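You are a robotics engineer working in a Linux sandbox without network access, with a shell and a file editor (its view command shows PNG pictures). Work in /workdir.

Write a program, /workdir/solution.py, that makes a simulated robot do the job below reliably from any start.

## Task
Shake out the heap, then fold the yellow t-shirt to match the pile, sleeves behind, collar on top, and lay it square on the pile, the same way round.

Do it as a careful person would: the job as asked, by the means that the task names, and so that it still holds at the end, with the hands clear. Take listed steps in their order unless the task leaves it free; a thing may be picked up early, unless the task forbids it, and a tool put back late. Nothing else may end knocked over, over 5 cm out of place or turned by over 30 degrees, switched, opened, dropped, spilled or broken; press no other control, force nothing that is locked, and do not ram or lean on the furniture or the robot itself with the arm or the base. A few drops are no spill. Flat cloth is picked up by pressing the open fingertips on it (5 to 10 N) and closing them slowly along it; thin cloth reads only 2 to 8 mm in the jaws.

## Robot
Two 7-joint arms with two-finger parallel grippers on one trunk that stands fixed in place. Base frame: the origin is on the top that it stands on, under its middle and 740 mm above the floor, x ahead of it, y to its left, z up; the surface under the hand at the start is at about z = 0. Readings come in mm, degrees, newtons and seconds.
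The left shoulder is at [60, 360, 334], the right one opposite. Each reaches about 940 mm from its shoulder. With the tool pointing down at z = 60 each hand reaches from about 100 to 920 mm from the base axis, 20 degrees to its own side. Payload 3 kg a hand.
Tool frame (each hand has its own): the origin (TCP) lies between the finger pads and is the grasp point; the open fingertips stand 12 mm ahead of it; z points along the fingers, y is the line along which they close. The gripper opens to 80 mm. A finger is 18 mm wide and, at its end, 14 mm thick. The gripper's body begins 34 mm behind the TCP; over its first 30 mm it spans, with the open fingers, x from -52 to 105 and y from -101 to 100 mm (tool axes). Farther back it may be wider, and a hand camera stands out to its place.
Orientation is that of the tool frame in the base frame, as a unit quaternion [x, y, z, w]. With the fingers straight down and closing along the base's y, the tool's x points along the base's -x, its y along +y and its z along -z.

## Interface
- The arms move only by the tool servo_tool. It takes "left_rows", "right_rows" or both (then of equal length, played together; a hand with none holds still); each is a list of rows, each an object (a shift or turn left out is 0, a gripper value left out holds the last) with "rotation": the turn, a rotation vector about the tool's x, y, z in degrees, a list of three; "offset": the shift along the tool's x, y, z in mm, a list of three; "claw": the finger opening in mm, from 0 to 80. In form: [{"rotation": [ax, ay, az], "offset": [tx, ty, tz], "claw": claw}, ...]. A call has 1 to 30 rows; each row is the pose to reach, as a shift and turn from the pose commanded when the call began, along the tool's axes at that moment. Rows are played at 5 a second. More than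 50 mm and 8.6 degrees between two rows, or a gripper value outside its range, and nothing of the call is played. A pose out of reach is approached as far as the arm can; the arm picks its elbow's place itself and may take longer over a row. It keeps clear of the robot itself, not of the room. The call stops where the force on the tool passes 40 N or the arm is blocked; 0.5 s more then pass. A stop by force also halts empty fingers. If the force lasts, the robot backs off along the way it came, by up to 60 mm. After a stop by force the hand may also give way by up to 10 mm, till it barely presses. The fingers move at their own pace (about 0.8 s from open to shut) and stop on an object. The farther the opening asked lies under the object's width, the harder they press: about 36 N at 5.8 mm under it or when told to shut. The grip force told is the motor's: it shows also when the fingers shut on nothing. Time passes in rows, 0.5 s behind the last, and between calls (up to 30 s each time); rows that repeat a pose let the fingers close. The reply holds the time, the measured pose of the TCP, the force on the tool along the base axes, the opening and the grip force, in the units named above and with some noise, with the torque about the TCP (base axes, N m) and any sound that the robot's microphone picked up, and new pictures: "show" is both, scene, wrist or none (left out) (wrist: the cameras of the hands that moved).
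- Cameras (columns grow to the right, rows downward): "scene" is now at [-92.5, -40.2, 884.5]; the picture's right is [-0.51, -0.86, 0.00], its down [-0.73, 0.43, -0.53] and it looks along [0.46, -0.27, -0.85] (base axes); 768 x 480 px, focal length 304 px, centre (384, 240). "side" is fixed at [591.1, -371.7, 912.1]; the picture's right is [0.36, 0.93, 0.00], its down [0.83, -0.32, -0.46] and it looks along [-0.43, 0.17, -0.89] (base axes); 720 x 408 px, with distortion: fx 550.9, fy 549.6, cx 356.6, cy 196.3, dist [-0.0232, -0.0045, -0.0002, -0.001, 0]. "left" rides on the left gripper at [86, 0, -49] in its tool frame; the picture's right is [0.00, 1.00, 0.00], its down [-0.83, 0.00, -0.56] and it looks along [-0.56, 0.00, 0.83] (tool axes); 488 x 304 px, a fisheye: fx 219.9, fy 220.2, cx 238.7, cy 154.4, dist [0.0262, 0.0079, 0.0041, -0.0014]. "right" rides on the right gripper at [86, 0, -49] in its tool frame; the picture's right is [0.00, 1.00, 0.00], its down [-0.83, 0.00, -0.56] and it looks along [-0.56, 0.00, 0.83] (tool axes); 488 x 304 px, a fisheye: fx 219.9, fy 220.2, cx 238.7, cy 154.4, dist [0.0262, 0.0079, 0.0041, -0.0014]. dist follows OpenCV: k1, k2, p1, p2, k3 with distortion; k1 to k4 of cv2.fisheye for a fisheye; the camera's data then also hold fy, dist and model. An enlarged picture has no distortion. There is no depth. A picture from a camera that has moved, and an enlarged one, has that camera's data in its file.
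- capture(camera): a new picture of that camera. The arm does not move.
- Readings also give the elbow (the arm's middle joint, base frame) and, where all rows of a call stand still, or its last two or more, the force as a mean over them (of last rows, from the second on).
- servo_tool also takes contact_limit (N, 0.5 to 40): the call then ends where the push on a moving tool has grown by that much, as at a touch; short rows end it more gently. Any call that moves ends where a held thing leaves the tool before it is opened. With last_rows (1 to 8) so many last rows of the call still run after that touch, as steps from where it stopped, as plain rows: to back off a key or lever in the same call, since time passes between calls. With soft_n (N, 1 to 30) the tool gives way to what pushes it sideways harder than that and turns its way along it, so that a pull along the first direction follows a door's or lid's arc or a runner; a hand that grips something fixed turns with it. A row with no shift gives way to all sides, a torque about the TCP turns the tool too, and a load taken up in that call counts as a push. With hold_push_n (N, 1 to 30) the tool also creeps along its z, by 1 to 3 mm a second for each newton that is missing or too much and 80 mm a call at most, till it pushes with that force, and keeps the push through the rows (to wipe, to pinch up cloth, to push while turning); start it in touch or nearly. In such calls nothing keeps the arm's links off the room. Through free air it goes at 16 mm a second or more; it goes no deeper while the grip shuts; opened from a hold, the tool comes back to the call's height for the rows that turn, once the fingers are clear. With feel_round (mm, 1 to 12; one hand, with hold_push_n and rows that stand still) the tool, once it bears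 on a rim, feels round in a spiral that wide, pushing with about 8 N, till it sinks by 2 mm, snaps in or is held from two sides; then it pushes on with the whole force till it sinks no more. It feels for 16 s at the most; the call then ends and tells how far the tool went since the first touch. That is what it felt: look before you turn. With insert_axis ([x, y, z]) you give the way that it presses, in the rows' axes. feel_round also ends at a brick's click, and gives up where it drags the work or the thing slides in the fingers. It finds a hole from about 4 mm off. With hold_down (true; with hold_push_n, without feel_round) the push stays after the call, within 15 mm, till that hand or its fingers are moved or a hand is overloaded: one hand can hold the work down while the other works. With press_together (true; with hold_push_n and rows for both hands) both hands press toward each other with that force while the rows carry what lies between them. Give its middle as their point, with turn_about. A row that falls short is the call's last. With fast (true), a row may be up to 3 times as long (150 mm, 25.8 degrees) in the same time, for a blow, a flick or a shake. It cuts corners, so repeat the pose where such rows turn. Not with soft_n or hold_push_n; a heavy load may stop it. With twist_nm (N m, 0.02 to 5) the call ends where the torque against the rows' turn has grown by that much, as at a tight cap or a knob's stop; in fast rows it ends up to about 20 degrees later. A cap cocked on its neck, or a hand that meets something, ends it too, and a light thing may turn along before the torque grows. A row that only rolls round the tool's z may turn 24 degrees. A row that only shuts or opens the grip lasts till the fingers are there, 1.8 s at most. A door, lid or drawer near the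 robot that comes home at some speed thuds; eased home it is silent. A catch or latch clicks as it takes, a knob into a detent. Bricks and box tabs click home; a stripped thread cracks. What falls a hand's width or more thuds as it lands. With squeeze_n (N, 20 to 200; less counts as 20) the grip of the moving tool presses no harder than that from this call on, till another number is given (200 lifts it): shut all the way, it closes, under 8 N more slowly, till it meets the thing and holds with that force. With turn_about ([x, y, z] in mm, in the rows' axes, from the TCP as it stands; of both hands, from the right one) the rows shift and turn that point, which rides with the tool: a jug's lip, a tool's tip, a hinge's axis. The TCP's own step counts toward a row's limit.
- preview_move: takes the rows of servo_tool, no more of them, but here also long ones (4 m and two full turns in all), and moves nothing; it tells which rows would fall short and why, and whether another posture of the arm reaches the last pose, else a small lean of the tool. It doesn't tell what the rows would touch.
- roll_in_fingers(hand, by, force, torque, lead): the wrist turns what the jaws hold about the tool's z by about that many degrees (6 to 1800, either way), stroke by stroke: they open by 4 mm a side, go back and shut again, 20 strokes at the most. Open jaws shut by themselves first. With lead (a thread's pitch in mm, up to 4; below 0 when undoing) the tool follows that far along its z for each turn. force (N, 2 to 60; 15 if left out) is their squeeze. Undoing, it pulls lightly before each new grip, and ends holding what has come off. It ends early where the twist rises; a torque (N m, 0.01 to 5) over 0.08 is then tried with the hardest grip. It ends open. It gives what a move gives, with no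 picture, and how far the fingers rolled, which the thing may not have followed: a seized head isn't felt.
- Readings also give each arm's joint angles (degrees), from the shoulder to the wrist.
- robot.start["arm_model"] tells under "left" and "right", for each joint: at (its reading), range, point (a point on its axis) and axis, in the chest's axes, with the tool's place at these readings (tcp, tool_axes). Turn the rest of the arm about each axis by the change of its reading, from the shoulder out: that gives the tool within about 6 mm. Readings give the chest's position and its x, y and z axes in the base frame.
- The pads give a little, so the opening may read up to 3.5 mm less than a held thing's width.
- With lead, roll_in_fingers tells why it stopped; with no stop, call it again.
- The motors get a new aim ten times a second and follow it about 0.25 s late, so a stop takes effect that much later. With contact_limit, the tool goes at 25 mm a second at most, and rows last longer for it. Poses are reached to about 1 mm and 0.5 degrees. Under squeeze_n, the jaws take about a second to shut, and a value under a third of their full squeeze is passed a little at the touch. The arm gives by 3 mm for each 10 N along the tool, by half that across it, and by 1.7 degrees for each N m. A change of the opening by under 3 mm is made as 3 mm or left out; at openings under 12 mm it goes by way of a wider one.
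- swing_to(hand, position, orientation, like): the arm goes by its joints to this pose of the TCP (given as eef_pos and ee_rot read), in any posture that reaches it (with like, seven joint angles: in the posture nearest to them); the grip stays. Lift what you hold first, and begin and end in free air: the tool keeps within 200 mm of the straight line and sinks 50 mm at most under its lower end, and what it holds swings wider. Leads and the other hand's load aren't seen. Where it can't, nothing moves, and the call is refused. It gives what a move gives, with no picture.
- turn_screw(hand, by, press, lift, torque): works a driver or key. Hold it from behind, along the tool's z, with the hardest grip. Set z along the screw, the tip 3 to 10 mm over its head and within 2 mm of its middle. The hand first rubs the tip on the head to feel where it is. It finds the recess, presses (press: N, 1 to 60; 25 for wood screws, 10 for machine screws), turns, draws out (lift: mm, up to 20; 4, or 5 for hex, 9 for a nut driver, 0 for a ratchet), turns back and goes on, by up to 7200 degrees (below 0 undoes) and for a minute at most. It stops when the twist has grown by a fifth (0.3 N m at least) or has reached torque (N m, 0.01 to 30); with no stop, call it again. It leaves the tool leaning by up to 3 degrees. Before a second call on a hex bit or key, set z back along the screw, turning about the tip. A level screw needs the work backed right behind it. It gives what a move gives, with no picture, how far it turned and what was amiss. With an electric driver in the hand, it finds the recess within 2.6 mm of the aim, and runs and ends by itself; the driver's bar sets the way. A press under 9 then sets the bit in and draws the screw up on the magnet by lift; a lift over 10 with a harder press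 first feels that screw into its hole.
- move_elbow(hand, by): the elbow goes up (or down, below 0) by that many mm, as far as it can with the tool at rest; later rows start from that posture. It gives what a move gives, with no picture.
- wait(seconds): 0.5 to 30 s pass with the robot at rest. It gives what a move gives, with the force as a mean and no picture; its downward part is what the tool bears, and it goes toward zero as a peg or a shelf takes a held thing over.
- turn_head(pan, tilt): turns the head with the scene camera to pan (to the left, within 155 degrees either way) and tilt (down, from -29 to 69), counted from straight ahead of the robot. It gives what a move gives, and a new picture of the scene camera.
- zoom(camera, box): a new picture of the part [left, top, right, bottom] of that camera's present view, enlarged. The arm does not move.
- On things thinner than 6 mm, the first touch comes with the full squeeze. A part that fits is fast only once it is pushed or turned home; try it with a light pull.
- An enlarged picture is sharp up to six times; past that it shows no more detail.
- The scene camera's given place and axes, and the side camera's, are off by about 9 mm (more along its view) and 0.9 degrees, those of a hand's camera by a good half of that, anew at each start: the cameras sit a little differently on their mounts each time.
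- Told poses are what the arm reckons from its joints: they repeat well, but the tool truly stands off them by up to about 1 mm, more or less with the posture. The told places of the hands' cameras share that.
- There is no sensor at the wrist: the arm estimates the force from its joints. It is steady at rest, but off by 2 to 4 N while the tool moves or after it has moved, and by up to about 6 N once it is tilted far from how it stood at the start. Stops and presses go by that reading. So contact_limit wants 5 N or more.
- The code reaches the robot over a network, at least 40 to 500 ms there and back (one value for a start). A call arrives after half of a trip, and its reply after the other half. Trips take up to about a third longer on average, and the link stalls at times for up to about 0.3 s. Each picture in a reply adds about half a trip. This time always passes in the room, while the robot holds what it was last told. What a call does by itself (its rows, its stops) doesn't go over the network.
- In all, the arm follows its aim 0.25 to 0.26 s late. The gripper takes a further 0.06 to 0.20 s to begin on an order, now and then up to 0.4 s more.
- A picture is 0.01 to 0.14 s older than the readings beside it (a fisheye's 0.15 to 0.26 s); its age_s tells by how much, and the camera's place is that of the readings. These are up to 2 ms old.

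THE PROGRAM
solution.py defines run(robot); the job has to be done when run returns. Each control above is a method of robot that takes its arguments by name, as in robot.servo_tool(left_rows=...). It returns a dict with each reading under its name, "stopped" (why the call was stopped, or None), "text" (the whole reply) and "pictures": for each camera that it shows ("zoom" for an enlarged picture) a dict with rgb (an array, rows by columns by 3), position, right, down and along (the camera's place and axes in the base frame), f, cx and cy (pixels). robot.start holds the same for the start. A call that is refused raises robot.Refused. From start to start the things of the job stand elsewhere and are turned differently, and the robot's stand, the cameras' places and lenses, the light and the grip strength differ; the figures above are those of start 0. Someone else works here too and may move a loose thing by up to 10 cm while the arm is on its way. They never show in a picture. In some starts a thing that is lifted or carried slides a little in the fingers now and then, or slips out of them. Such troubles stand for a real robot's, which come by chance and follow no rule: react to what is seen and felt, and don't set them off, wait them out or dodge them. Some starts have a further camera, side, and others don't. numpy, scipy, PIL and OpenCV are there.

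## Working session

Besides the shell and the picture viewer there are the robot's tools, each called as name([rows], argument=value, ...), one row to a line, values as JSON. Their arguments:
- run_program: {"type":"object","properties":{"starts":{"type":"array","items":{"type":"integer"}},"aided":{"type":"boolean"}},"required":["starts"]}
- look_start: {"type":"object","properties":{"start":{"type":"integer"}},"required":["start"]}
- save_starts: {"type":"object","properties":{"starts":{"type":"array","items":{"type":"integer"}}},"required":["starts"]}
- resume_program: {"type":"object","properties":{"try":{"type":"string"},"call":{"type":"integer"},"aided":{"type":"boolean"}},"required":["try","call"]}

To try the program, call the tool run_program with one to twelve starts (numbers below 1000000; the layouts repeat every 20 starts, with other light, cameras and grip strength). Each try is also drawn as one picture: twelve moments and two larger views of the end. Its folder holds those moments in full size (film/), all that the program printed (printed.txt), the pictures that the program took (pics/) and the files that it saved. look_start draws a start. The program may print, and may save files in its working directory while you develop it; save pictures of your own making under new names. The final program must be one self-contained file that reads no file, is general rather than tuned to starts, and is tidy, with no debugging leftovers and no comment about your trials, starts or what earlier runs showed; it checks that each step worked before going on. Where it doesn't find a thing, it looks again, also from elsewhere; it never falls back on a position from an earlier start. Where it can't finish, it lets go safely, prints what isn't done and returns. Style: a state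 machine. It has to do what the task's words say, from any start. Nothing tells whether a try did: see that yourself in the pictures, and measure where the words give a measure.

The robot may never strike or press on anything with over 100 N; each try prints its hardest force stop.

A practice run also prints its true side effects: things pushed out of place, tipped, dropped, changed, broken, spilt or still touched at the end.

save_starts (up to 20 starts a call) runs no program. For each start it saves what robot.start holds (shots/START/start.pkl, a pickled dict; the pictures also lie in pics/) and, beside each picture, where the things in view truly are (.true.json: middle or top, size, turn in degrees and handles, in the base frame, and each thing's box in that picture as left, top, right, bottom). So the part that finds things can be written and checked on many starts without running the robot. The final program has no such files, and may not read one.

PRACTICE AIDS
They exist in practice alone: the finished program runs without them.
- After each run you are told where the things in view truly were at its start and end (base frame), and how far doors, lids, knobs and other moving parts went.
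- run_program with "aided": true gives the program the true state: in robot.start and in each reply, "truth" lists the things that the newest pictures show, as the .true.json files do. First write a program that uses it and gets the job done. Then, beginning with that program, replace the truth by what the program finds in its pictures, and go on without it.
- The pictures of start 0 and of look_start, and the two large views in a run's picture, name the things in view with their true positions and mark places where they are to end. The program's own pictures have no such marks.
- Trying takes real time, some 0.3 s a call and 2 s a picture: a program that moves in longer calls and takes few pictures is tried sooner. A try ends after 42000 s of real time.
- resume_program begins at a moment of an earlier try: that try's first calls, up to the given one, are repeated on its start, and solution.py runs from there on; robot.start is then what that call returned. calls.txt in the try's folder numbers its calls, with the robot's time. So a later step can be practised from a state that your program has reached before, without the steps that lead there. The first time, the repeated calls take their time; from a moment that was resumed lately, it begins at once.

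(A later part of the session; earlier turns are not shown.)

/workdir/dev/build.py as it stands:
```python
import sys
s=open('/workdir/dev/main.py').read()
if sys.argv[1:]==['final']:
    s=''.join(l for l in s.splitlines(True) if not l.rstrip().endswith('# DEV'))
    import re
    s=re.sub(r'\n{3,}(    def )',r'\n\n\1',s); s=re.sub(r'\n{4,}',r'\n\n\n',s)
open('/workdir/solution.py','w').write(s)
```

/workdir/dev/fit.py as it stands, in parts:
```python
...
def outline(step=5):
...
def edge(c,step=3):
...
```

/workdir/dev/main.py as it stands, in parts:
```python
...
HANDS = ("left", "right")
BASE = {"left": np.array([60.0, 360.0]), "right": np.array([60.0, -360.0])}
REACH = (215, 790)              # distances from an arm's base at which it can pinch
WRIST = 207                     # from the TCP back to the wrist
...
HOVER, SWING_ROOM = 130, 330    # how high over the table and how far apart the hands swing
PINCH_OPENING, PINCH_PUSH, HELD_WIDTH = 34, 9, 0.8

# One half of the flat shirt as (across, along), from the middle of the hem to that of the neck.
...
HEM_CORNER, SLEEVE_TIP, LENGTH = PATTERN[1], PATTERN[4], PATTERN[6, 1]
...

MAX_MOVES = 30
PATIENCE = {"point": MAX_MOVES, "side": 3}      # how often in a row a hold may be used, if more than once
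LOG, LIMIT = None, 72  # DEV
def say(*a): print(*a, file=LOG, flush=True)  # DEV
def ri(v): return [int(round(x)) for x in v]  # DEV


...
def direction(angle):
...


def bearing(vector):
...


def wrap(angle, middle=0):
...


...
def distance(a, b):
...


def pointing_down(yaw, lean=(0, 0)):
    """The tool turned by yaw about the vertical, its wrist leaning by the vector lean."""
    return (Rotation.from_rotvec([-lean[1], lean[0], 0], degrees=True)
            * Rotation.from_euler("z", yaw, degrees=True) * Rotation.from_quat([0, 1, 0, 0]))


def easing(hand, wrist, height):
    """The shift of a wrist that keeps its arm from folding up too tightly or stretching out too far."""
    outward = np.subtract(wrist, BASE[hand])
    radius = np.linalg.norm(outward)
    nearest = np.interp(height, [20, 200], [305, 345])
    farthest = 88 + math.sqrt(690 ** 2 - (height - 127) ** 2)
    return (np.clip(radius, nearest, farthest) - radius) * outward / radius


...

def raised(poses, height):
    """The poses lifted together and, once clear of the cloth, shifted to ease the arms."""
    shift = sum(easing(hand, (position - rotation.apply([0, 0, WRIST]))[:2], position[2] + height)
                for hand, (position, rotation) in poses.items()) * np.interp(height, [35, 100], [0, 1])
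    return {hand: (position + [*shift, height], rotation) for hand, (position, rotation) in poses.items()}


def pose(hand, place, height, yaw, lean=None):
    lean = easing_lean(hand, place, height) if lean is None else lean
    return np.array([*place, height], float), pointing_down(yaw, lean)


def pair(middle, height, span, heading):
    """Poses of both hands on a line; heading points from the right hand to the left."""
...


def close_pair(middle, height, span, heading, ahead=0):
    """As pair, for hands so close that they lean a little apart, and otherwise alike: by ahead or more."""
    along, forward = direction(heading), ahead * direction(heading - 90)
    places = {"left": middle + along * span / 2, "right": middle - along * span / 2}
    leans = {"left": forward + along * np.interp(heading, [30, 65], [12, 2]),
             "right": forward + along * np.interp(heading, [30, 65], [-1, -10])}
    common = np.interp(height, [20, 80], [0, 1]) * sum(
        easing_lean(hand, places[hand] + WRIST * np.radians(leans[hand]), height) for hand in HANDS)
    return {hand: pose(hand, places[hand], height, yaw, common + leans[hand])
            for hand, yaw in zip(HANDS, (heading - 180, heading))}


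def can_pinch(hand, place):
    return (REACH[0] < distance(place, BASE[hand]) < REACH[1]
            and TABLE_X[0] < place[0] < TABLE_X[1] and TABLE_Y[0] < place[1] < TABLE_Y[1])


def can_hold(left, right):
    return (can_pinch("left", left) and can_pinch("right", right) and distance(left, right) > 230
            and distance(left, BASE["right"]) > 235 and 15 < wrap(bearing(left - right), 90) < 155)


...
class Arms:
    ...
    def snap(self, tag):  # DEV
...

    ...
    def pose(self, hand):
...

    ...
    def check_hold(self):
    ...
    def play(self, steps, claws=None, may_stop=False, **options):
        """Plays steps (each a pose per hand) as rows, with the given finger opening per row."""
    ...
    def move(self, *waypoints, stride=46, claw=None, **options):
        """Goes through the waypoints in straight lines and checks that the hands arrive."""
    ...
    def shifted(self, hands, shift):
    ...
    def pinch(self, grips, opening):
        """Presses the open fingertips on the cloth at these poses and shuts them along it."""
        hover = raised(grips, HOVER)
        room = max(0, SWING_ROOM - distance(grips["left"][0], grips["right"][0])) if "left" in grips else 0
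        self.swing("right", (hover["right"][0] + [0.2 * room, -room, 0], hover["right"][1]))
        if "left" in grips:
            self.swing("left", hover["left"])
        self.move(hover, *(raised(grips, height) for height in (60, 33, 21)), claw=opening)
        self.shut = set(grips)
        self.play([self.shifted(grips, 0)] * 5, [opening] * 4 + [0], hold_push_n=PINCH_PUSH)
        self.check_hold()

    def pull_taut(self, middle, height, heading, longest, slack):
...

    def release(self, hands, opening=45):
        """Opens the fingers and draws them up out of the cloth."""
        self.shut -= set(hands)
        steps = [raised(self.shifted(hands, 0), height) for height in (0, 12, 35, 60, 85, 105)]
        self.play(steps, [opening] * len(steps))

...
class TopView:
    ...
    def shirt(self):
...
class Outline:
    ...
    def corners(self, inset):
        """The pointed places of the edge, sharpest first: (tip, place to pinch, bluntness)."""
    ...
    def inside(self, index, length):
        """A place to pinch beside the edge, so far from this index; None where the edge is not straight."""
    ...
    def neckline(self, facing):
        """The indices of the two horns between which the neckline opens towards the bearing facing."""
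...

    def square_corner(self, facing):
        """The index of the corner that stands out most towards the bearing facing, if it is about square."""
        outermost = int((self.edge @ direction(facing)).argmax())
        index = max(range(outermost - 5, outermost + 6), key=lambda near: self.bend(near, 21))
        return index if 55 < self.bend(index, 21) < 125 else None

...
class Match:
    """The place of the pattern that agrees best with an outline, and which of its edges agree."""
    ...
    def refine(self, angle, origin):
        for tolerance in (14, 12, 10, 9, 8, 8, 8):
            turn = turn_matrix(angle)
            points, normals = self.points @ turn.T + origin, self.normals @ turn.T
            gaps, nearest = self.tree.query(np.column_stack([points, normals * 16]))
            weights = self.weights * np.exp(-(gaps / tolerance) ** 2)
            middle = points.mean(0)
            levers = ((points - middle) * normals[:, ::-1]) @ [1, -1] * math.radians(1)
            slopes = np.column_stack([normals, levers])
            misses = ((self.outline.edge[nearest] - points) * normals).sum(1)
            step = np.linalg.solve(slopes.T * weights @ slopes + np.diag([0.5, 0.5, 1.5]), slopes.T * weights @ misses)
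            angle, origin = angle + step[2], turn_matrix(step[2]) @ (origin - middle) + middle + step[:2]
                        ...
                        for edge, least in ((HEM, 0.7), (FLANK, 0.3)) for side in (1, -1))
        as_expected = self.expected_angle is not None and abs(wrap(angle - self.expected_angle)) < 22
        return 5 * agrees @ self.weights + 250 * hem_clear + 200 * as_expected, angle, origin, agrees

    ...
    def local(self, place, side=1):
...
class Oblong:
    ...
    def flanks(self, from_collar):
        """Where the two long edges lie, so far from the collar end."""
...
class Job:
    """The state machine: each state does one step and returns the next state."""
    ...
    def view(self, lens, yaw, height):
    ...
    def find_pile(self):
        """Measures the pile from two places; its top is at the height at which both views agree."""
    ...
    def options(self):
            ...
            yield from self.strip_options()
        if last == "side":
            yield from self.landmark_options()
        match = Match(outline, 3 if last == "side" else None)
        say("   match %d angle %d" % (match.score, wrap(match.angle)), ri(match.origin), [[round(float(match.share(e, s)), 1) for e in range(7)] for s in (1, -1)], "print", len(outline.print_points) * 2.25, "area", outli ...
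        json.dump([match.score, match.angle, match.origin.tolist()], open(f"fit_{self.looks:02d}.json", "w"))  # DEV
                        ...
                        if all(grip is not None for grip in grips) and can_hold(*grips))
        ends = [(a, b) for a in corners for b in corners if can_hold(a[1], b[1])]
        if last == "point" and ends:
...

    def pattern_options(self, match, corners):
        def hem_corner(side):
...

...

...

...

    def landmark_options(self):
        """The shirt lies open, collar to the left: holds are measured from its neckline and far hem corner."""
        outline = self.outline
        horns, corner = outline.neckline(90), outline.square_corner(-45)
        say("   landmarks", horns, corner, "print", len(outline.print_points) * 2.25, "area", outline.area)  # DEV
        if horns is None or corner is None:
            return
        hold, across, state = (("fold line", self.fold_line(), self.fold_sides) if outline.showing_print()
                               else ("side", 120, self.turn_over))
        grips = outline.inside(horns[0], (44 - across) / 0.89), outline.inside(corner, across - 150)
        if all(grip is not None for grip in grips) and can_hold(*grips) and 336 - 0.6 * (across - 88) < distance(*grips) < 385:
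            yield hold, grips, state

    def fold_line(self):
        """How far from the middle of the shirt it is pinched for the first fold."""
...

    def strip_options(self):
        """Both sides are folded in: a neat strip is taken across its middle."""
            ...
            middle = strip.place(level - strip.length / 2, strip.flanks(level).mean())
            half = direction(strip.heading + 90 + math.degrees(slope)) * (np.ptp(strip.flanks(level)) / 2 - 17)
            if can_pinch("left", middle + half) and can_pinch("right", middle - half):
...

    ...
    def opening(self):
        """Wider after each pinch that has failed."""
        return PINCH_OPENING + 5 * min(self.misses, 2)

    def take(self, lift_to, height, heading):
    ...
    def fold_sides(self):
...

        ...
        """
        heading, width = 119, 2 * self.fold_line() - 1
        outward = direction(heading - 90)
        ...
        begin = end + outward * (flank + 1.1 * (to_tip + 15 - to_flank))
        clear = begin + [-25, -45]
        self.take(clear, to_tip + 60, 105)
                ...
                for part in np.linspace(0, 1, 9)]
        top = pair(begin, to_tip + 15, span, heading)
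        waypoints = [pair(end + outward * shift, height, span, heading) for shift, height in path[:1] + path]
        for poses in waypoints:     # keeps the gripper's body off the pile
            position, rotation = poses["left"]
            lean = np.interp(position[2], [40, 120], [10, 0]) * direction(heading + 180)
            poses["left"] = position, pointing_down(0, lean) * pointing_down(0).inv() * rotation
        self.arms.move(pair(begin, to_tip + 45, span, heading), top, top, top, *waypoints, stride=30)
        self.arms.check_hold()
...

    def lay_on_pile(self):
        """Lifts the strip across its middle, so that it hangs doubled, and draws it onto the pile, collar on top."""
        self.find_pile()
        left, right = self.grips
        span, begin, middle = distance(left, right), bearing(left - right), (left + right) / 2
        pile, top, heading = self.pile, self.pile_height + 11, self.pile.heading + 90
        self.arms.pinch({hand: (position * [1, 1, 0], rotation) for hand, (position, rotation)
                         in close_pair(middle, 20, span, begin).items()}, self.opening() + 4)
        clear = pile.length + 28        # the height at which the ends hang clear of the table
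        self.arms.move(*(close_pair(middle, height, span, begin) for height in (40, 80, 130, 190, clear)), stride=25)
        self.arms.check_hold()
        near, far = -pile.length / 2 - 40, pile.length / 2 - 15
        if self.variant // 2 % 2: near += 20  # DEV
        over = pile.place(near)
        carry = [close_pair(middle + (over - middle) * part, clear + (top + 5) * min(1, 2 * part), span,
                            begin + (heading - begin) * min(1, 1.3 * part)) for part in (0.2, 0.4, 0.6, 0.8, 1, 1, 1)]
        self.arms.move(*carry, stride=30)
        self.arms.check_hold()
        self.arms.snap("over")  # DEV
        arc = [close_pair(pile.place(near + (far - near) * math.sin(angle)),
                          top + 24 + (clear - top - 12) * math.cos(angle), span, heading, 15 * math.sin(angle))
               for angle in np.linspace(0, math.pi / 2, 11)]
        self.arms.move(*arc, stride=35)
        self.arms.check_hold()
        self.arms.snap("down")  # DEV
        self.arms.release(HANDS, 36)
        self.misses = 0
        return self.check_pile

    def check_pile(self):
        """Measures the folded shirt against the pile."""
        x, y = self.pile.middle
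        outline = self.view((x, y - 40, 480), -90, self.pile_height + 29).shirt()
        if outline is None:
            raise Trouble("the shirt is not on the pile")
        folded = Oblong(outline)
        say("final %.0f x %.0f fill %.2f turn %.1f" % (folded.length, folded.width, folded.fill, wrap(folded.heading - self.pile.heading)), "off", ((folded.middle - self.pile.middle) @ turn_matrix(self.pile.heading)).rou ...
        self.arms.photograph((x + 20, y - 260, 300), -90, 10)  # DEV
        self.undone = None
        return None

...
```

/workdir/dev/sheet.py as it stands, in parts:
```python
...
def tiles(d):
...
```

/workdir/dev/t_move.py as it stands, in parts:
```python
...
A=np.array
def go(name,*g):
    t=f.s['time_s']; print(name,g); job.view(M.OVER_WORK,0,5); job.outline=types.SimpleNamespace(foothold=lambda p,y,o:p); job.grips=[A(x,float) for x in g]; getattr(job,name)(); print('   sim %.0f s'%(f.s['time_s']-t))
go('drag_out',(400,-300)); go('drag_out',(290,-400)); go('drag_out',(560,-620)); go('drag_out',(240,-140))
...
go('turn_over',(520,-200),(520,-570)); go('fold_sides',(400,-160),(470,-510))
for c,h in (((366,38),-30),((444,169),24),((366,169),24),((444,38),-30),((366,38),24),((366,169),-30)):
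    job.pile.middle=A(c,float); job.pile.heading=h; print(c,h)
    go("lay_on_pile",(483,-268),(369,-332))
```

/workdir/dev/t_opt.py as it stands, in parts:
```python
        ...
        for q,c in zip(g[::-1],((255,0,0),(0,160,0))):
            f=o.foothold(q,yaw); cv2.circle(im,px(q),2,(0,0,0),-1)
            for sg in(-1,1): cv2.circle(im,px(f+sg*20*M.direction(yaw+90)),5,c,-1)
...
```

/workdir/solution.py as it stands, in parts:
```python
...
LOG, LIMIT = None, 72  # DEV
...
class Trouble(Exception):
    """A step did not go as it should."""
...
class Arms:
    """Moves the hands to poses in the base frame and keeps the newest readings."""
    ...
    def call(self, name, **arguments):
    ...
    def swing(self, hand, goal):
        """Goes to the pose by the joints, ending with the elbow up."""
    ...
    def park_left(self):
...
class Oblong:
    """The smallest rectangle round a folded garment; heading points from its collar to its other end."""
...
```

```bash
cd /workdir; sed -i 's/f=o.foothold(q,yaw);/f=o.foothold(q,yaw,34);/' dev/t_opt.py; cat > /tmp/dbg.py <<'EOF'
import sys,io,types,numpy as np
sys.path.insert(0,'/workdir/dev')
import main as M
from t_opt import view
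M.LOG=sys.stdout
job=M.Job(types.SimpleNamespace(start={})); job.pile=types.SimpleNamespace(width=181,length=221); job.variant=0
o=view('017',12,3).shirt(); job.outline=o; c=o.corners(24); m=M.Match(o)
print([(M.ri(t),M.ri(m.local(t))) for t,_,_ in c])
for h,g,s in job.pattern_options(m,c): print(h,[None if x is None else M.ri(x) for x in g], all(x is not None for x in g) and M.can_hold(*g))
o=view('017',19,5).shirt(); job.outline=o
h,cn=o.neckline(90),o.square_corner(-45); print(h,cn)
for a in (88,80):
    g=o.inside(h[0],(44-a)/.89),o.inside(cn,a-150); print(g, None if any(x is None for x in g) else (M.can_hold(*g),M.distance(*g),M.distance(g[0],M.BASE['left'])))
EOF
python3 /tmp/dbg.py; grep -A3 "^look 5" runs/017_start19/log.txt | cut -c1-250; for n in 10 11 15 17 19 24 36; do grep -h -- "-> fold line" runs/017_start$n/log.txt; done
```

```text
[([331, -594], [-188, 161]), ([190, -198], [198, 326]), ([485, -560], [-145, 9]), ([231, -180], [220, 285]), ([280, -591], [-188, 212]), ([500, -280], [136, 11]), ([257, -548], [-147, 238])]
side [None, [480, -293]] False
side [None, [480, -293]] False
side [None, [480, -293]] False
side [None, [480, -293]] False
side [None, [480, -293]] False
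side [None, [480, -293]] False
side [None, [480, -293]] False
side [None, [480, -293]] False
side [[223, -202], [480, -293]] False
diagonal [[223, -202], [469, -542]] False
diagonal [[312, -580], [480, -293]] False
sleeves [[223, -202], [312, -580]] False
sleeves [[312, -580], [223, -202]] False
(np.int64(76), np.int64(113)) None
look 5 [([[253, -585, 6], [500, -495, 2], [546, -188, 1], [296, -256, 10]], [290, -147, 2], 0.79, 22.0)]
   landmarks (np.int64(76), np.int64(113)) None print 4430.25 area 117855.0
   match 1087 angle 15 [401, -547] [[0.2, 0.4, 0.8, 0.9, 0.9, 0.9, 0.9], [0.8, 0.2, 0.0, 0.0, 0.0, 0.6, 0.6]] print 4430.25 area 117855.0
   -> side [[436, -160], [488, -487]]
   -> fold line [[422, -189], [417, -547]]
   -> fold line [[420, -161], [403, -514]]
   -> fold line [[408, -159], [421, -514]]
   -> fold line [[387, -161], [369, -511]]
   -> fold line [[373, -157], [456, -499]]
   -> fold line [[372, -156], [456, -501]]
   -> fold line [[388, -226], [433, -570]]
   -> fold line [[406, -201], [436, -539]]Traceback (most recent call last):
  File "/tmp/dbg.py", line 13, in <module>
    g=o.inside(h[0],(44-a)/.89),o.inside(cn,a-150); print(g, None if any(x is None for x in g) else (M.can_hold(*g),M.distance(*g),M.distance(g[0],M.BASE['left'])))
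                                ~~~~~~~~^^^^^^^^^^
  File "/workdir/dev/main.py", line 425, in inside
    chord = self.walk(index, length + 18) - self.walk(index, length - 18)
            ~~~~~~~~~^^^^^^^^^^^^^^^^^^^^
  File "/workdir/dev/main.py", line 416, in walk
    return self.edge[(index + round(length / self.STEP)) % len(self.edge)]
                      ~~~~~~^~~~~~~~~~~~~~~~~~~~~~~~~~~
TypeError: unsupported operand type(s) for +: 'NoneType' and 'int'
```

```bash
cd /workdir; cat > dev/tiles.py <<'EOF'
"""python3 dev/tiles.py out.png RUN start.look ... : these looks, larger."""
import sys,os,cv2,numpy as np
os.environ.setdefault('SC','0.9')
sys.path.insert(0,'/workdir/dev')
from sheet import tiles
ims=[]
for a in sys.argv[3:]:
    n,k=a.split('.'); ims.append(tiles(f'/workdir/runs/{sys.argv[2]}_start{n}')[int(k)-1])
C=int(os.environ.get('C',4)); ims+=[np.zeros_like(ims[0])]*(-len(ims)%C)
cv2.imwrite(sys.argv[1],np.vstack([np.hstack(ims[i:i+C]) for i in range(0,len(ims),C)]))
EOF
python3 dev/tiles.py /tmp/a.png 017 10.4 11.4 15.7 17.7 19.5 19.7 24.4 36.4 19.9 24.5 36.5 15.8
```

```text
(no output)
```

View /tmp/a.png

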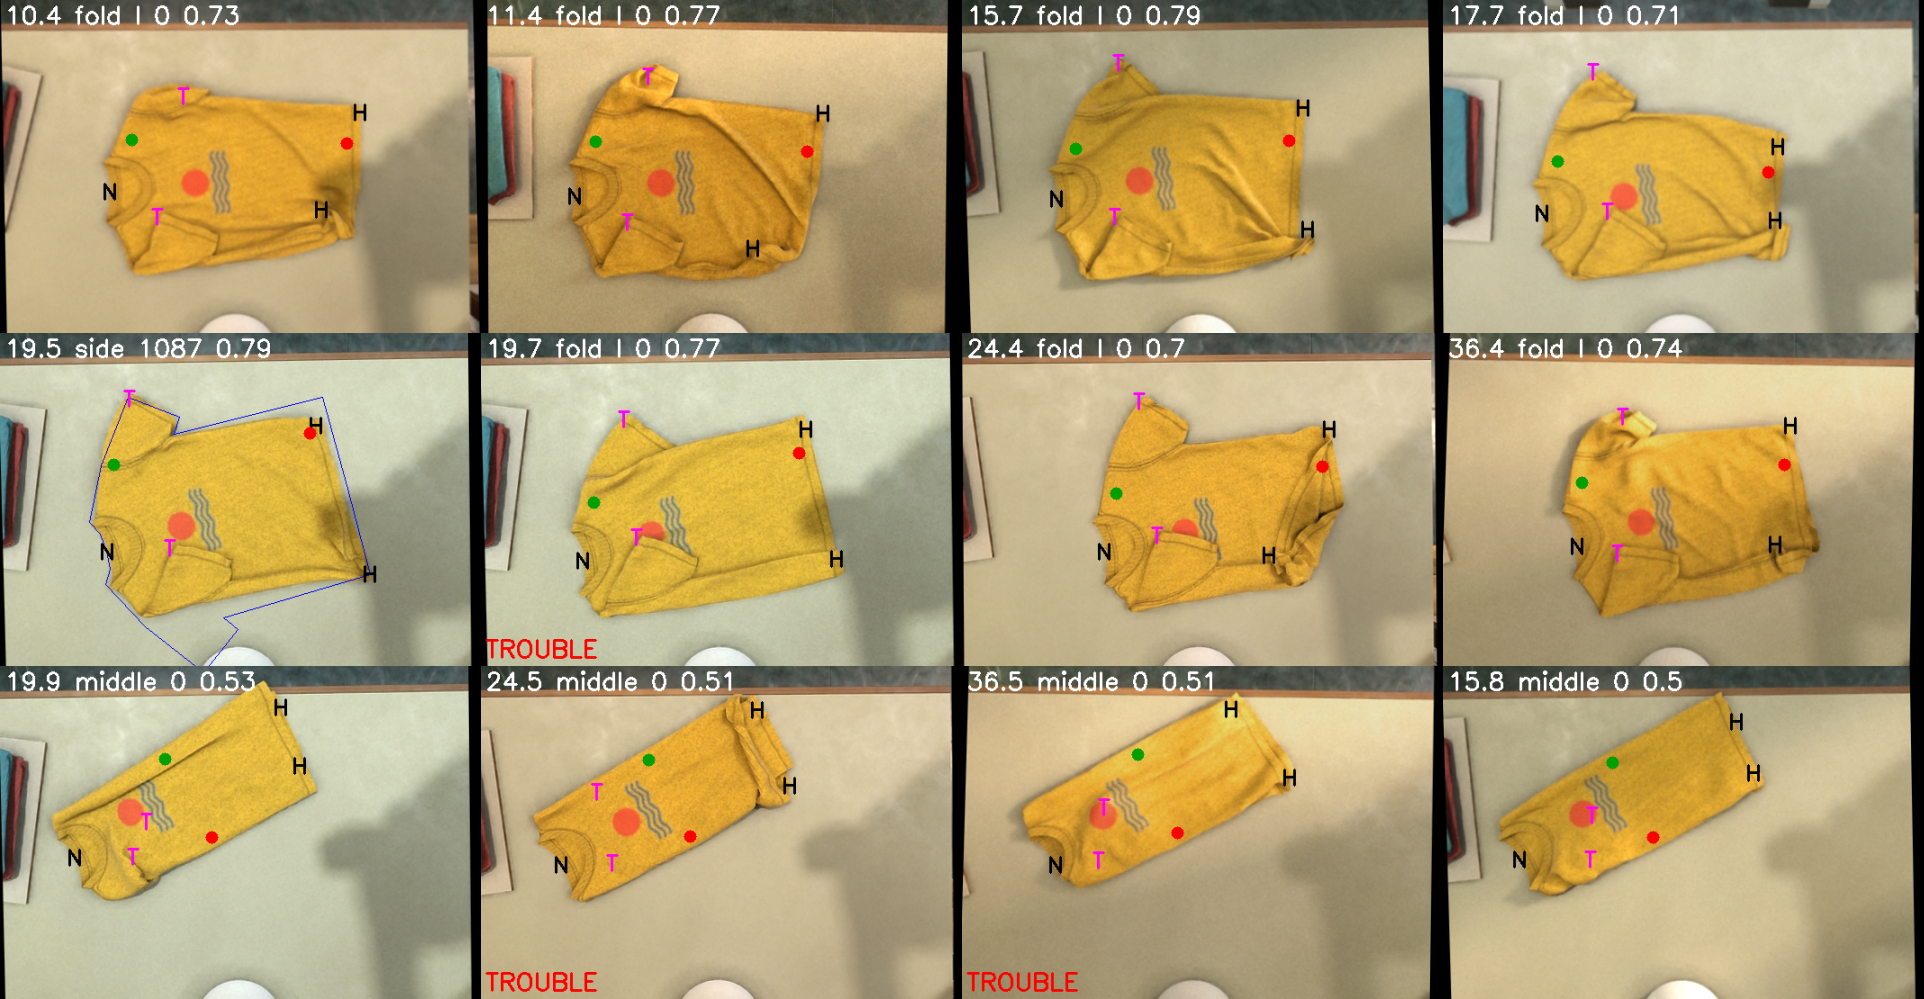

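```bash
cd /workdir; python3 dev/strips.py 017; grep -h "^   strip" runs/017_*/log.txt | cut -c1-250; for n in 10 15 19; do sed -n '/^FOLD_SIDES/,/^INSPECT/p' runs/017_start$n/log.txt | grep servo | tail -7| sed -E 's/ (q|el)\[[^]]*\]//g' | cut -c1-150; done
```

```text
start10 442 183 hem [(198, -27, 2), (210, 31, 2)] tips [(-116, -55, 10), (-91, 48, 1)] neck (-211, 2, 3) top 33.0
start11 445 178 hem [(203, -31, 2), (207, 33, 1)] tips [(-126, -54, 6), (-117, 66, 1)] neck (-210, -17, 2) top 22.0
start15 441 178 hem [(202, -58, 2), (218, 29, 4)] tips [(-102, -54, 18), (-64, 8, 1)] neck (-209, 3, 2) top 32.0
start17 442 191 hem [(186, -2, 7), (201, 53, 8)] tips [(-121, -47, 17), (-85, 37, 1)] neck (-214, 13, 2) top 30.0
start19 438 203 hem [(193, -52, 2), (215, 46, 2)] tips [(-120, -46, 15), (-71, -8, 1)] neck (-207, 2, 2) top 42.0
start24 438 199 hem [(188, -79, 2), (207, 56, 2)] tips [(-128, -38, 7), (-89, 76, 1)] neck (-205, 3, 2) top 38.0
start36 446 187 hem [(209, -73, 2), (171, 71, 2)] tips [(-134, -59, 11), (-86, 16, 1)] neck (-205, -33, 7) top 27.0
   strip 442 x 183 heading -61 fill 0.93 slope 0.006 collar 1.9637548444640625 [426, -269] [[-83.0, 83.0], [-86.0, 88.0], [-89.0, 90.0], [-91.0, 90.0], [-92.0, 89.0], [-91.0, 89.0], [-85.0, 88.0]]
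   strip 445 x 178 heading -62 fill 0.93 slope 0.011 collar -9.339038750485692 [433, -279] [[-86.0, 85.0], [-86.0, 87.0], [-86.0, 88.0], [-86.0, 87.0], [-88.0, 87.0], [-89.0, 86.0], [-82.0, 83.0]]
   strip 441 x 178 heading -61 fill 0.92 slope -0.005 collar -1.8712140017676009 [430, -281] [[-80.0, 82.0], [-84.0, 85.0], [-86.0, 87.0], [-89.0, 87.0], [-90.0, 86.0], [-88.0, 87.0], [-84.0, 87.0]]
   strip 442 x 191 heading -61 fill 0.89 slope 0.017 collar 11.563589806334628 [424, -287] [[-83.0, 90.0], [-89.0, 92.0], [-92.0, 92.0], [-97.0, 90.0], [-99.0, 89.0], [-93.0, 89.0], [-76.0, 87.0]]
   strip 438 x 203 heading -60 fill 0.87 slope 0.031 collar 8.435844947856902 [438, -274] [[-89.0, 89.0], [-88.0, 90.0], [-89.0, 90.0], [-94.0, 92.0], [-95.0, 93.0], [-97.0, 96.0], [-99.0, 101.0]]
   strip 438 x 199 heading -59 fill 0.85 slope -0.028 collar -12.810626464272843 [426, -280] [[-87.0, 85.0], [-88.0, 88.0], [-89.0, 88.0], [-90.0, 89.0], [-89.0, 90.0], [-85.0, 92.0], [-101.0, 96.0]]
   strip 446 x 187 heading -64 fill 0.90 slope 0.011 collar None [443, -294] [[-86.0, 86.0], [-89.0, 87.0], [-89.0, 90.0], [-91.0, 91.0], [-90.0, 92.0], [-91.0, 92.0], [-93.0, 92.0]]
  servo_tool r3124 s174 l[422,-191,15] w5.2 f[-1,1,8] r[417,-546,15] w5.2 f[-2,1,10] 
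  servo_tool r3232 s177 l[417,-131,385] w3.1 f[-1,-1,0] r[510,-476,385] w4.9 f[-1,2,1] 
  servo_tool r3266 s179 l[414,-111,389] w3.1 f[1,-3,1] r[515,-492,389] w4.9 f[-1,4,2] 
  servo_tool r3283 s180 l[414,-114,388] w3.1 f[0,-2,2] r[515,-491,389] w4.9 f[-1,3,2] 
  servo_tool r3368 s183 l[414,-115,388] w3.1 f[0,-1,1] r[515,-491,389] w4.9 f[-2,3,0] 
  servo_tool r3563 s190 l[407,-82,23] w3.1 f[1,-1,1] r[597,-422,22] w4.9 f[-2,2,1] 
  servo_tool r3621 s193 l[407,-82,127] w30.1 f[-1,1,0] r[596,-421,127] w29.9 f[-2,0,2] 
  servo_tool r4731 s263 l[408,-158,16] w3.5 f[-1,1,10] r[421,-515,15] w3.1 f[-2,0,5] 
  servo_tool r4781 s266 l[424,-127,382] w3.1 f[1,-2,-1] r[517,-470,383] w2.7 f[0,-1,1] 
  servo_tool r4811 s267 l[420,-110,386] w3.1 f[0,-6,-1] r[522,-490,385] w2.7 f[-1,4,1] stopped in row 3 (right hand): the force on the tool changed by
  servo_tool r4822 s268 l[420,-111,385] w3.1 f[0,-4,-1] r[521,-486,385] w2.7 f[0,1,0] 
  servo_tool r4865 s271 l[420,-111,385] w3.1 f[2,-2,0] r[520,-487,385] w2.7 f[-1,1,-1] 
  servo_tool r4956 s278 l[404,-83,23] w3.1 f[0,-3,1] r[592,-423,22] w2.7 f[-1,1,2] 
  servo_tool r4976 s280 l[403,-82,127] w30.4 f[-1,-1,0] r[591,-423,126] w30.0 f[1,0,-1] 
  servo_tool r4949 s340 l[372,-156,16] w3.5 f[1,-3,7] r[456,-502,16] w4.2 f[-5,0,9] 
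  servo_tool r4988 s343 l[419,-130,385] w3.5 f[0,-2,-2] r[508,-474,387] w4.0 f[0,-1,-2] 
  servo_tool r5008 s345 l[414,-115,388] w3.5 f[0,-4,0] r[514,-490,388] w4.0 f[-4,1,-2] stopped in row 3 (right hand): the force on the tool changed by
  servo_tool r5020 s347 l[415,-117,389] w3.5 f[0,-2,1] r[513,-487,389] w4.0 f[-3,0,-2] 
  servo_tool r5062 s350 l[415,-118,389] w3.5 f[2,-4,1] r[513,-487,388] w4.0 f[-1,0,-2] 
  servo_tool r5143 s357 l[409,-85,23] w3.5 f[1,-3,1] r[595,-419,23] w4.0 f[-3,0,1] 
  servo_tool r5172 s359 l[408,-84,127] w29.4 f[1,0,0] r[595,-419,128] w30.1 f[-2,-1,-1] 
```

```bash
cd /workdir; cp dev/main.py dev/main_017.py; python3 - <<'EOF'
s=open('dev/main.py').read()
def rep(a,b,n=1):
    global s
    assert s.count(a)==n,(s.count(a),a)
    s=s.replace(a,b)
def between(a,b,new):
    global s
    i=s.index(a); j=s.index(b,i); s=s[:i]+new+s[j:]

rep('REACH = (215, 790) ','REACH = (215, 778) ')
rep('''PINCH_OPENING, PINCH_PUSH, HELD_WIDTH = 34, 9, 0.8
''','''PINCH_PUSH, HELD_WIDTH = 9, 0.8
APART = (9, -6)                 # how the wrists lean along the line of two hands that are close together
''')
rep('''MAX_MOVES = 30
''','''FOLD_LINE = 0.44                # the side folds are made at this part of the pile's width from the middle
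OPENING = {"fold line": 40, "middle": 64}       # of the fingers for a hold, where more than one layer counts
LAID_ANGLE = {"side": 3, "ends": -38, "diagonal": -38}      # of the pattern, as a move mostly leaves it
MAX_MOVES = 30
''')
between('def pointing_down(','def easing(','''def leaning(lean):
    """The turn that moves the wrist of a hand that points down towards the vector lean, by its length."""
    return Rotation.from_rotvec([-lean[1], lean[0], 0], degrees=True)


def pointing_down(yaw, lean=(0, 0)):
    return leaning(lean) * Rotation.from_euler("z", yaw, degrees=True) * Rotation.from_quat([0, 1, 0, 0])


''')
between('def raised(','def pose(','''def pose_easing(hand, position, rotation):
    wrist = position - rotation.apply([0, 0, WRIST])
    return easing(hand, wrist[:2], wrist[2] - WRIST)


def raised(poses, height):
    """The poses lifted together and, once clear of the cloth, shifted to ease the arms."""
    shift = sum(pose_easing(hand, position + [0, 0, height], rotation)
                for hand, (position, rotation) in poses.items()) * np.interp(height, [35, 100], [0, 1])
    return {hand: (position + [*shift, height], rotation) for hand, (position, rotation) in poses.items()}


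''')
between('def close_pair(','def can_pinch(','''def close_pair(middle, height, span, heading, ahead=0, toe=0):
    """As pair, for hands so close that they lean apart; together they lean across their line by ahead."""
    along, pitch = direction(heading), leaning(ahead * direction(heading - 90))
    return {hand: (np.array([*(middle + side * span / 2 * along), height]),
                   pitch * pointing_down(yaw, (apart + side * toe) * along))
            for hand, side, yaw, apart in zip(HANDS, (1, -1), (heading - 180, heading), APART)}


def lean_ahead(middle, height, span, heading, toe=0):
    """The lean of a close pair, 30 degrees or as near as may be, that strains neither arm."""
    def strain(ahead):
        poses = close_pair(middle, height, span, heading, ahead, toe)
        return sum(np.linalg.norm(pose_easing(hand, *poses[hand])) for hand in HANDS) + 0.3 * abs(ahead - 30)
    return min(range(10, 47, 2), key=strain)


''')
rep('distance(left, BASE["right"]) > 235','distance(left, BASE["right"]) > 225')
rep('''        self.play([self.shifted(grips, 0)] * 5, [opening] * 4 + [0], hold_push_n=PINCH_PUSH)
        self.check_hold()
''','''        self.play([self.shifted(grips, 0)] * 5, [opening] * 4 + [0], hold_push_n=PINCH_PUSH, may_stop=True)
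        if self.readings["stopped"]:    # the cloth has bunched under a fingertip
            self.play([self.shifted(grips, [0, 0, 2])], [0])
        self.check_hold()
''')
rep('''    def release(self, hands, opening=45):
        """Opens the fingers and draws them up out of the cloth."""
        self.shut -= set(hands)
        steps = [raised(self.shifted(hands, 0), height) for height in (0, 12, 35, 60, 85, 105)]
''','''    def release(self, hands, opening=45, slant=(0, 0)):
        """Opens the fingers and draws them up out of the cloth, at first on this slant."""
        self.shut -= set(hands)
        steps = [raised(self.shifted(hands, [*np.multiply(slant, min(height, 35)), 0]), height)
                 for height in (0, 12, 35, 60, 85, 105)]
''')
rep('''    def square_corner(self, facing):
        """The index of the corner that stands out most towards the bearing facing, if it is about square."""
        outermost = int((self.edge @ direction(facing)).argmax())
''','''    def square_corner(self, facing):
        """The index of the corner that stands out most towards the bearing facing, if it is about square."""
        outermost = int((self.edge @ direction(facing)).argmax())
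''')
rep('250 * hem_clear + 200 * as_expected','250 * (hem_clear + as_expected)')
rep('''        as_expected = self.expected_angle is not None and abs(wrap(angle - self.expected_angle)) < 22
''','''        as_expected = int(self.expected_angle is not None and abs(wrap(angle - self.expected_angle)) < 22)
''')
rep('''        if last == "side":
            yield from self.landmark_options()
        match = Match(outline, 3 if last == "side" else None)
''','''        if last in ("side", "ends") and outline.area > 100000:
            yield from self.landmark_options()
        match = Match(outline, LAID_ANGLE.get(last))
''')
between('        ends = [(a, b) for a in corners','    def pattern_options(','''        ends = [(a, b) for a in corners for b in corners if can_hold(a[1], b[1]) and distance(a[0], b[0]) > 350]
        if last == "point" and ends:
            a, b = max(ends, key=lambda end: distance(end[0][0], end[1][0]) - 500 * (end[0][2] + end[1][2]))
            yield "ends", (a[1], b[1]), self.spread

        def standing_out(tip):      # what hung lowest in the last move is a sleeve or a corner of the hem
            offset = tip - outline.points.mean(0)
            return np.linalg.norm(offset) if last is None else offset @ direction(-90 if last == "point" else 0)

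        tips = sorted(corners, key=lambda corner: 500 * corner[2] - standing_out(corner[0]))
        places = [place for _, place, _ in tips if can_pinch("right", place)]
        if places:
            yield "point", (places[self.misses // 2 % len(places)],), self.drag_out

''')
rep('''        horns, corner = outline.neckline(90), outline.square_corner(-45)
        say("   landmarks", horns, corner, "print", len(outline.print_points) * 2.25, "area", outline.area)  # DEV
        if horns is None or corner is None:
            return
''','''        horns = outline.neckline(90)
        if horns is None:
            return
        corner = outline.square_corner(bearing(outline.points.mean(0) - outline.edge[list(horns)].mean(0)) + 50)
        say("   landmarks", horns, corner, "print", len(outline.print_points) * 2.25, "area", outline.area)  # DEV
        if corner is None:
            return
''')
rep('("fold line", self.fold_line(), self.fold_sides)','("fold line", FOLD_LINE * self.pile.width, self.fold_sides)')
rep('''        if all(grip is not None for grip in grips) and can_hold(*grips) and 336 - 0.6 * (across - 88) < distance(*grips) < 385:
''','''        if all(grip is not None for grip in grips) and can_hold(*grips) and 386 - 0.6 * across < distance(*grips) < 390:
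''')
between('    def fold_line(self):','    def strip_options(','')
rep('''* (np.ptp(strip.flanks(level)) / 2 - 17)''','''* MIDDLE_SPAN / 2''')
rep('''APART = (9, -6) ''','''MIDDLE_SPAN = 112               # between the hands on the strip
APART = (9, -6) ''')
rep('''        return PINCH_OPENING + 5 * min(self.misses, 2)
''','''        if self.hold == "middle" and self.variant % 2: return 74  # DEV
        return OPENING.get(self.hold, 34) + 5 * min(self.misses, 2)
''')
between('        heading, width = 119,','        clear = begin','''        heading, width = 119, 2 * FOLD_LINE * self.pile.width
        outward = direction(heading - 90)
        end = np.array([434, min(-292, self.pile_edge - 235)]) + outward * (width / 2 - 9)
        to_flank, to_tip = width / 2 + HEM_CORNER[0] - 3, width / 2 + SLEEVE_TIP[0] - 3
        flank = to_flank - 2 * width + 2     # where the free flank has to lie, from the end
        begin = end + outward * (flank + 1.7 * (to_tip + 15 - to_flank))
''')
rep('clear = begin + [-25, -45]','clear = begin + [-70, -70]')
rep('''        top = pair(begin, to_tip + 15, span, heading)
        waypoints = [pair(end + outward * shift, height, span, heading) for shift, height in path[:1] + path]
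''','''        top = pair(begin, to_tip + 15, span, heading)
        waypoints = [pair(end + outward * shift, height, span, heading)
                     for shift, height in [(flank - 8, to_flank), path[0], *path]]
''')
rep('''            poses["left"] = position, pointing_down(0, lean) * pointing_down(0).inv() * rotation
''','''            poses["left"] = position, leaning(lean) * rotation
''')
between('    def lay_on_pile(self):','    def check_pile(self):','''    def lay_on_pile(self):
        """Lifts the strip across its middle, so that it hangs doubled, and draws it onto the pile, collar on top."""
        self.find_pile()
        left, right = self.grips
        self.arms.pinch(close_pair((left + right) / 2, 0, MIDDLE_SPAN, bearing(left - right)), self.opening())
        self.carry_to_pile()
        self.arms.release(HANDS, 30, 0.7 * direction(self.pile.heading))
        self.misses = 0
        return self.check_pile

    def carry_to_pile(self):
        left, right = self.grips
        begin, middle = bearing(left - right), (left + right) / 2
        pile, top, heading = self.pile, self.pile_height + 11, self.pile.heading + 90
        ridge = self.opening() / 2 - 7      # how far the cloth in the jaws reaches beyond the TCP
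        hang, toe = pile.length + 4 - ridge, 6 * (self.variant // 2 % 2)
        grips = close_pair(middle, 0, MIDDLE_SPAN, begin)
        lift = [close_pair(middle, height, MIDDLE_SPAN, begin, 0, toe * min(1, height / 100)) for height in (40, 80, 130)]
        middle = middle + direction(begin + 15) * 30
        self.arms.move(*lift, close_pair(middle, hang + 15, MIDDLE_SPAN, begin, 0, toe), stride=25)
        self.arms.check_hold()
        self.arms.snap("hang")  # DEV

        near, far = -pile.length / 2 - 25, pile.length / 2 - ridge - 8
        over = pile.place(near)
        ahead = lean_ahead(over, top + hang, MIDDLE_SPAN, heading, toe)
        self.arms.move(*(close_pair(middle + (over - middle) * part, hang + 15 + top * min(1, 2 * part), MIDDLE_SPAN,
                                    begin + (heading - begin) * min(1, 1.3 * part), ahead * part ** 2, toe)
                         for part in (0.2, 0.4, 0.6, 0.8, 0.9, 1, 1, 1)), stride=30)
        self.arms.check_hold()
        self.arms.snap("over")  # DEV
        for angle in np.radians([8, 22, 36, 50, 64, 78, 90]):      # in short calls, or the left elbow swings out
            place = pile.place(near + (far - near) * math.sin(angle))
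            height = top + 33 + (hang - 48) * math.cos(angle)
            ahead = lean_ahead(place, height, MIDDLE_SPAN, heading, toe)
            self.arms.move(close_pair(place, height, MIDDLE_SPAN, heading, ahead, toe), stride=30)
        self.arms.check_hold()
        self.arms.snap("down")  # DEV

''')
s=s.replace("        grips = close_pair(middle, 0, MIDDLE_SPAN, begin)\n","")
open('dev/main.py','w').write(s)
t=open('dev/t_move.py').read()
t=t.replace('job.grips=[A(x,float) for x in g];','job.grips=[A(x,float) for x in g]; job.hold={"lay_on_pile":"middle","fold_sides":"fold line"}.get(name,"ends");').replace('(483,-268),(369,-332)','(487,-261),(389,-315)')
t=t.replace("(((366,38),-30),((444,169),24),((366,169),24),((444,38),-30),((366,38),24),((366,169),-30))","(((370,58),-30),((417,143),19),((366,169),20),((444,58),-11),((369,38),-14),((393,162),1),((444,169),24),((366,169),-30))")
open('dev/t_move.py','w').write(t)
EOF
python3 dev/t_move.py 2>&1 | cut -c1-160 | head -90
```

```text
survey
[357.77315897  21.77995139] -14.311149597167969 -56.98092919194535 -70.0 22.5
drag_out ((400, -300),)
   sim 21 s
drag_out ((290, -400),)
   sim 21 s
drag_out ((560, -620),)
   sim 21 s
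drag_out ((240, -140),)
   LIMIT right [ 240. -140.   60.] [ 51.   2.   0. 170.  -0.  16.  -0.]
   sim 22 s
spread ((430, -170), (420, -590))
   sim 26 s
spread ((230, -130), (560, -520))
   sim 28 s
spread ((540, -200), (290, -590))
   sim 29 s
spread ((230, -130), (290, -590))
   sim 29 s
turn_over ((520, -200), (520, -570))
   LIMIT right [ 271. -579.   59.] [ -46.    4.    0.  171.   -0.    5. -146.]
   LIMIT right [ 275. -583.   84.] [ -46.   -2.    0.  171.    0.   11. -146.]
   LIMIT right [ 281. -589.  109.] [ -46.   -8.    0.  170.    0.   18. -146.]
   sim 29 s
fold_sides ((400, -160), (470, -510))
   sim 31 s
(370, 58) -30
lay_on_pile ((487, -261), (389, -315))
   LIMIT right [ 389. -315.  105.] [ 10.  -5.   0. 171.  13.   8. -32.]
   LIMIT right [ 389. -315.  130.] [  9. -12.   0. 172.   8.  15. -28.]
   LIMIT right [ 393. -312.  153.] [  8. -17.   0. 171.   6.  20. -26.]
   sim 32 s
(417, 143) 19
lay_on_pile ((487, -261), (389, -315))
   LIMIT right [ 389. -315.  105.] [ 10.  -5.   0. 171.  13.   8. -32.]
   LIMIT right [ 389. -315.  130.] [  9. -12.   0. 172.   8.  15. -28.]
   LIMIT right [ 393. -312.  153.] [  8. -17.   0. 171.   6.  20. -26.]
   sim 32 s
(366, 169) 20
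lay_on_pile ((487, -261), (389, -315))
   LIMIT right [ 389. -315.  105.] [ 10.  -5.   0. 171.  13.   8. -32.]
   LIMIT right [ 389. -315.  130.] [  9. -12.   0. 172.   8.  15. -28.]
   LIMIT right [ 393. -312.  153.] [  8. -17.   0. 171.   6.  20. -26.]
   sim 32 s
(444, 58) -11
lay_on_pile ((487, -261), (389, -315))
   LIMIT right [ 389. -315.  105.] [ 10.  -5.   0. 171.  13.   8. -32.]
   LIMIT right [ 389. -315.  130.] [  9. -12.   0. 172.   8.  15. -28.]
   LIMIT right [ 393. -312.  153.] [  8. -17.   0. 171.   6.  20. -26.]
   sim 32 s
(369, 38) -14
lay_on_pile ((487, -261), (389, -315))
   LIMIT right [ 389. -315.  105.] [ 10.  -5.   0. 171.  13.   8. -32.]
   LIMIT right [ 389. -315.  130.] [  9. -12.   0. 172.   8.  15. -28.]
   LIMIT right [ 393. -312.  153.] [  8. -17.   0. 171.   6.  20. -26.]
   sim 32 s
(393, 162) 1
lay_on_pile ((487, -261), (389, -315))
   LIMIT right [ 389. -315.  105.] [ 10.  -5.   0. 171.  13.   8. -32.]
   LIMIT right [ 389. -315.  130.] [  9. -12.   0. 172.   8.  15. -28.]
   LIMIT right [ 393. -312.  153.] [  8. -17.   0. 171.   6.  20. -26.]
   sim 32 s
(444, 169) 24
lay_on_pile ((487, -261), (389, -315))
   LIMIT right [ 389. -315.  105.] [ 10.  -5.   0. 171.  13.   8. -32.]
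   LIMIT right [ 389. -315.  130.] [  9. -12.   0. 172.   8.  15. -28.]
   LIMIT right [ 393. -312.  153.] [  8. -17.   0. 171.   6.  20. -26.]
   sim 32 s
(366, 169) -30
lay_on_pile ((487, -261), (389, -315))
   LIMIT right [ 389. -315.  105.] [ 10.  -5.   0. 171.  13.   8. -32.]
   LIMIT right [ 389. -315.  130.] [  9. -12.   0. 172.   8.  15. -28.]
   LIMIT right [ 393. -312.  153.] [  8. -17.   0. 171.   6.  20. -26.]
   sim 33 s
```

```bash
cd /workdir; cat > dev/dry3.py <<'EOF'

_cp = close_pair
def close_pair(middle, height, *a):
    return _cp(middle, max(height, 135) if middle[1] < -150 else height, *a)

def run(robot):
    global LOG, APART, MIDDLE_SPAN; LOG = open("log.txt", "w")
    import types
    job = Job(robot); arms = job.arms; A = np.array
    seen = []
    def report(self, tag):
        s = self.readings
        seen.append((s["left_elbow"][1], s["left_elbow"][0], s["right_elbow"][0]))
        say("  ", tag, " ".join("%s%s q%s el%s" % (h[0], ri(s[h + "_eef_pos"]), ri(s[h + "_joint angles"]), ri(s[h + "_elbow"])) for h in HANDS).replace(", ", ","))
        if s["left_elbow"][1] > 480 or s["right_elbow"][0] < -135: 
            if guard: raise Trouble("elbow")
    Arms.report = report; Arms.snap = lambda *a: None
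    guard = False
    rng = np.random.default_rng(int(abs(robot.start["left_eef_pos"][0]) * 1000 + abs(robot.start["right_eef_pos"][1]) * 10))
    arms.park_left()
    PILES = [(366, 169, 20), (373, 139, 22), (393, 162, 1), (370, 58, -30), (417, 143, 19), (409, 111, 9), (369, 38, -14), (444, 58, -11), (383, 138, 24), (444, 94, -3), (432, 44, 13)]
    for trial in range(5):
        x, y, h = PILES[rng.integers(len(PILES))] if trial else PILES[0]
        APART = [(9, -6), (12, -3), (6, -3), (12, -8)][rng.integers(4)]
        job.variant = int(rng.integers(4)); job.hold = "middle"
        begin, middle = 29, A([438., -290])
        try:
            hover = close_pair(middle, 135, 140, begin)
            arms.swing("right", (hover["right"][0] + [40, -200, 0], hover["right"][1]))
            arms.swing("left", hover["left"])
            arms.move(hover, claw=70)
            least = 140
            for span in range(130, 70, -8):
                goal = close_pair(middle, 135, span, begin)
                arms.move(goal, may_stop=True)
                if max(distance(arms.pose(k)[0], goal[k][0]) for k in HANDS) > 2.5 or arms.readings["stopped"]:
                    say("TEXT", arms.readings["text"][:200]); break
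                least = span
            MIDDLE_SPAN = least + 4
            arms.move(close_pair(middle, 135, MIDDLE_SPAN, begin), claw=20)
            job.pile = Oblong.__new__(Oblong); job.pile.middle = A([x, y], float); job.pile.heading = h; job.pile.length = 222; job.pile_height = 42
            job.grips = middle + direction(begin) * 50, middle - direction(begin) * 50
            seen.clear(); guard = True
            job.carry_to_pile()
            arms.release(HANDS, 30, 0.7 * direction(h))
            result = "OK"
        except Trouble as t:
            result = "TROUBLE " + str(t)[:100]
        guard = False
        e = A(seen)
        say("RESULT", (x, y, h), APART, "toe", 6 * (job.variant // 2), "least", least, "elbows", ri([e[:, 0].max(), e[:, 1].min(), e[:, 2].min()]), len(e), result)
        try:
            if arms.readings["left_elbow"][1] > 450:
                arms.call("move_elbow", hand="left", by=80); say("ELBOW after", ri(arms.readings["left_elbow"]))
            p, r = arms.pose("right")
            arms.move({"right": (A([420., -200, 300]), r)}, may_stop=True)
            arms.swing("right", pose("right", (420, -450), 300, 0))
            arms.swing("left", pose("left", (450, 380), 310, 0))
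        except Trouble as t:
            say("RESET", str(t)[:100]); return
EOF
python3 dev/build.py; cat dev/dry3.py >> solution.py
```

```text
(no output)
```

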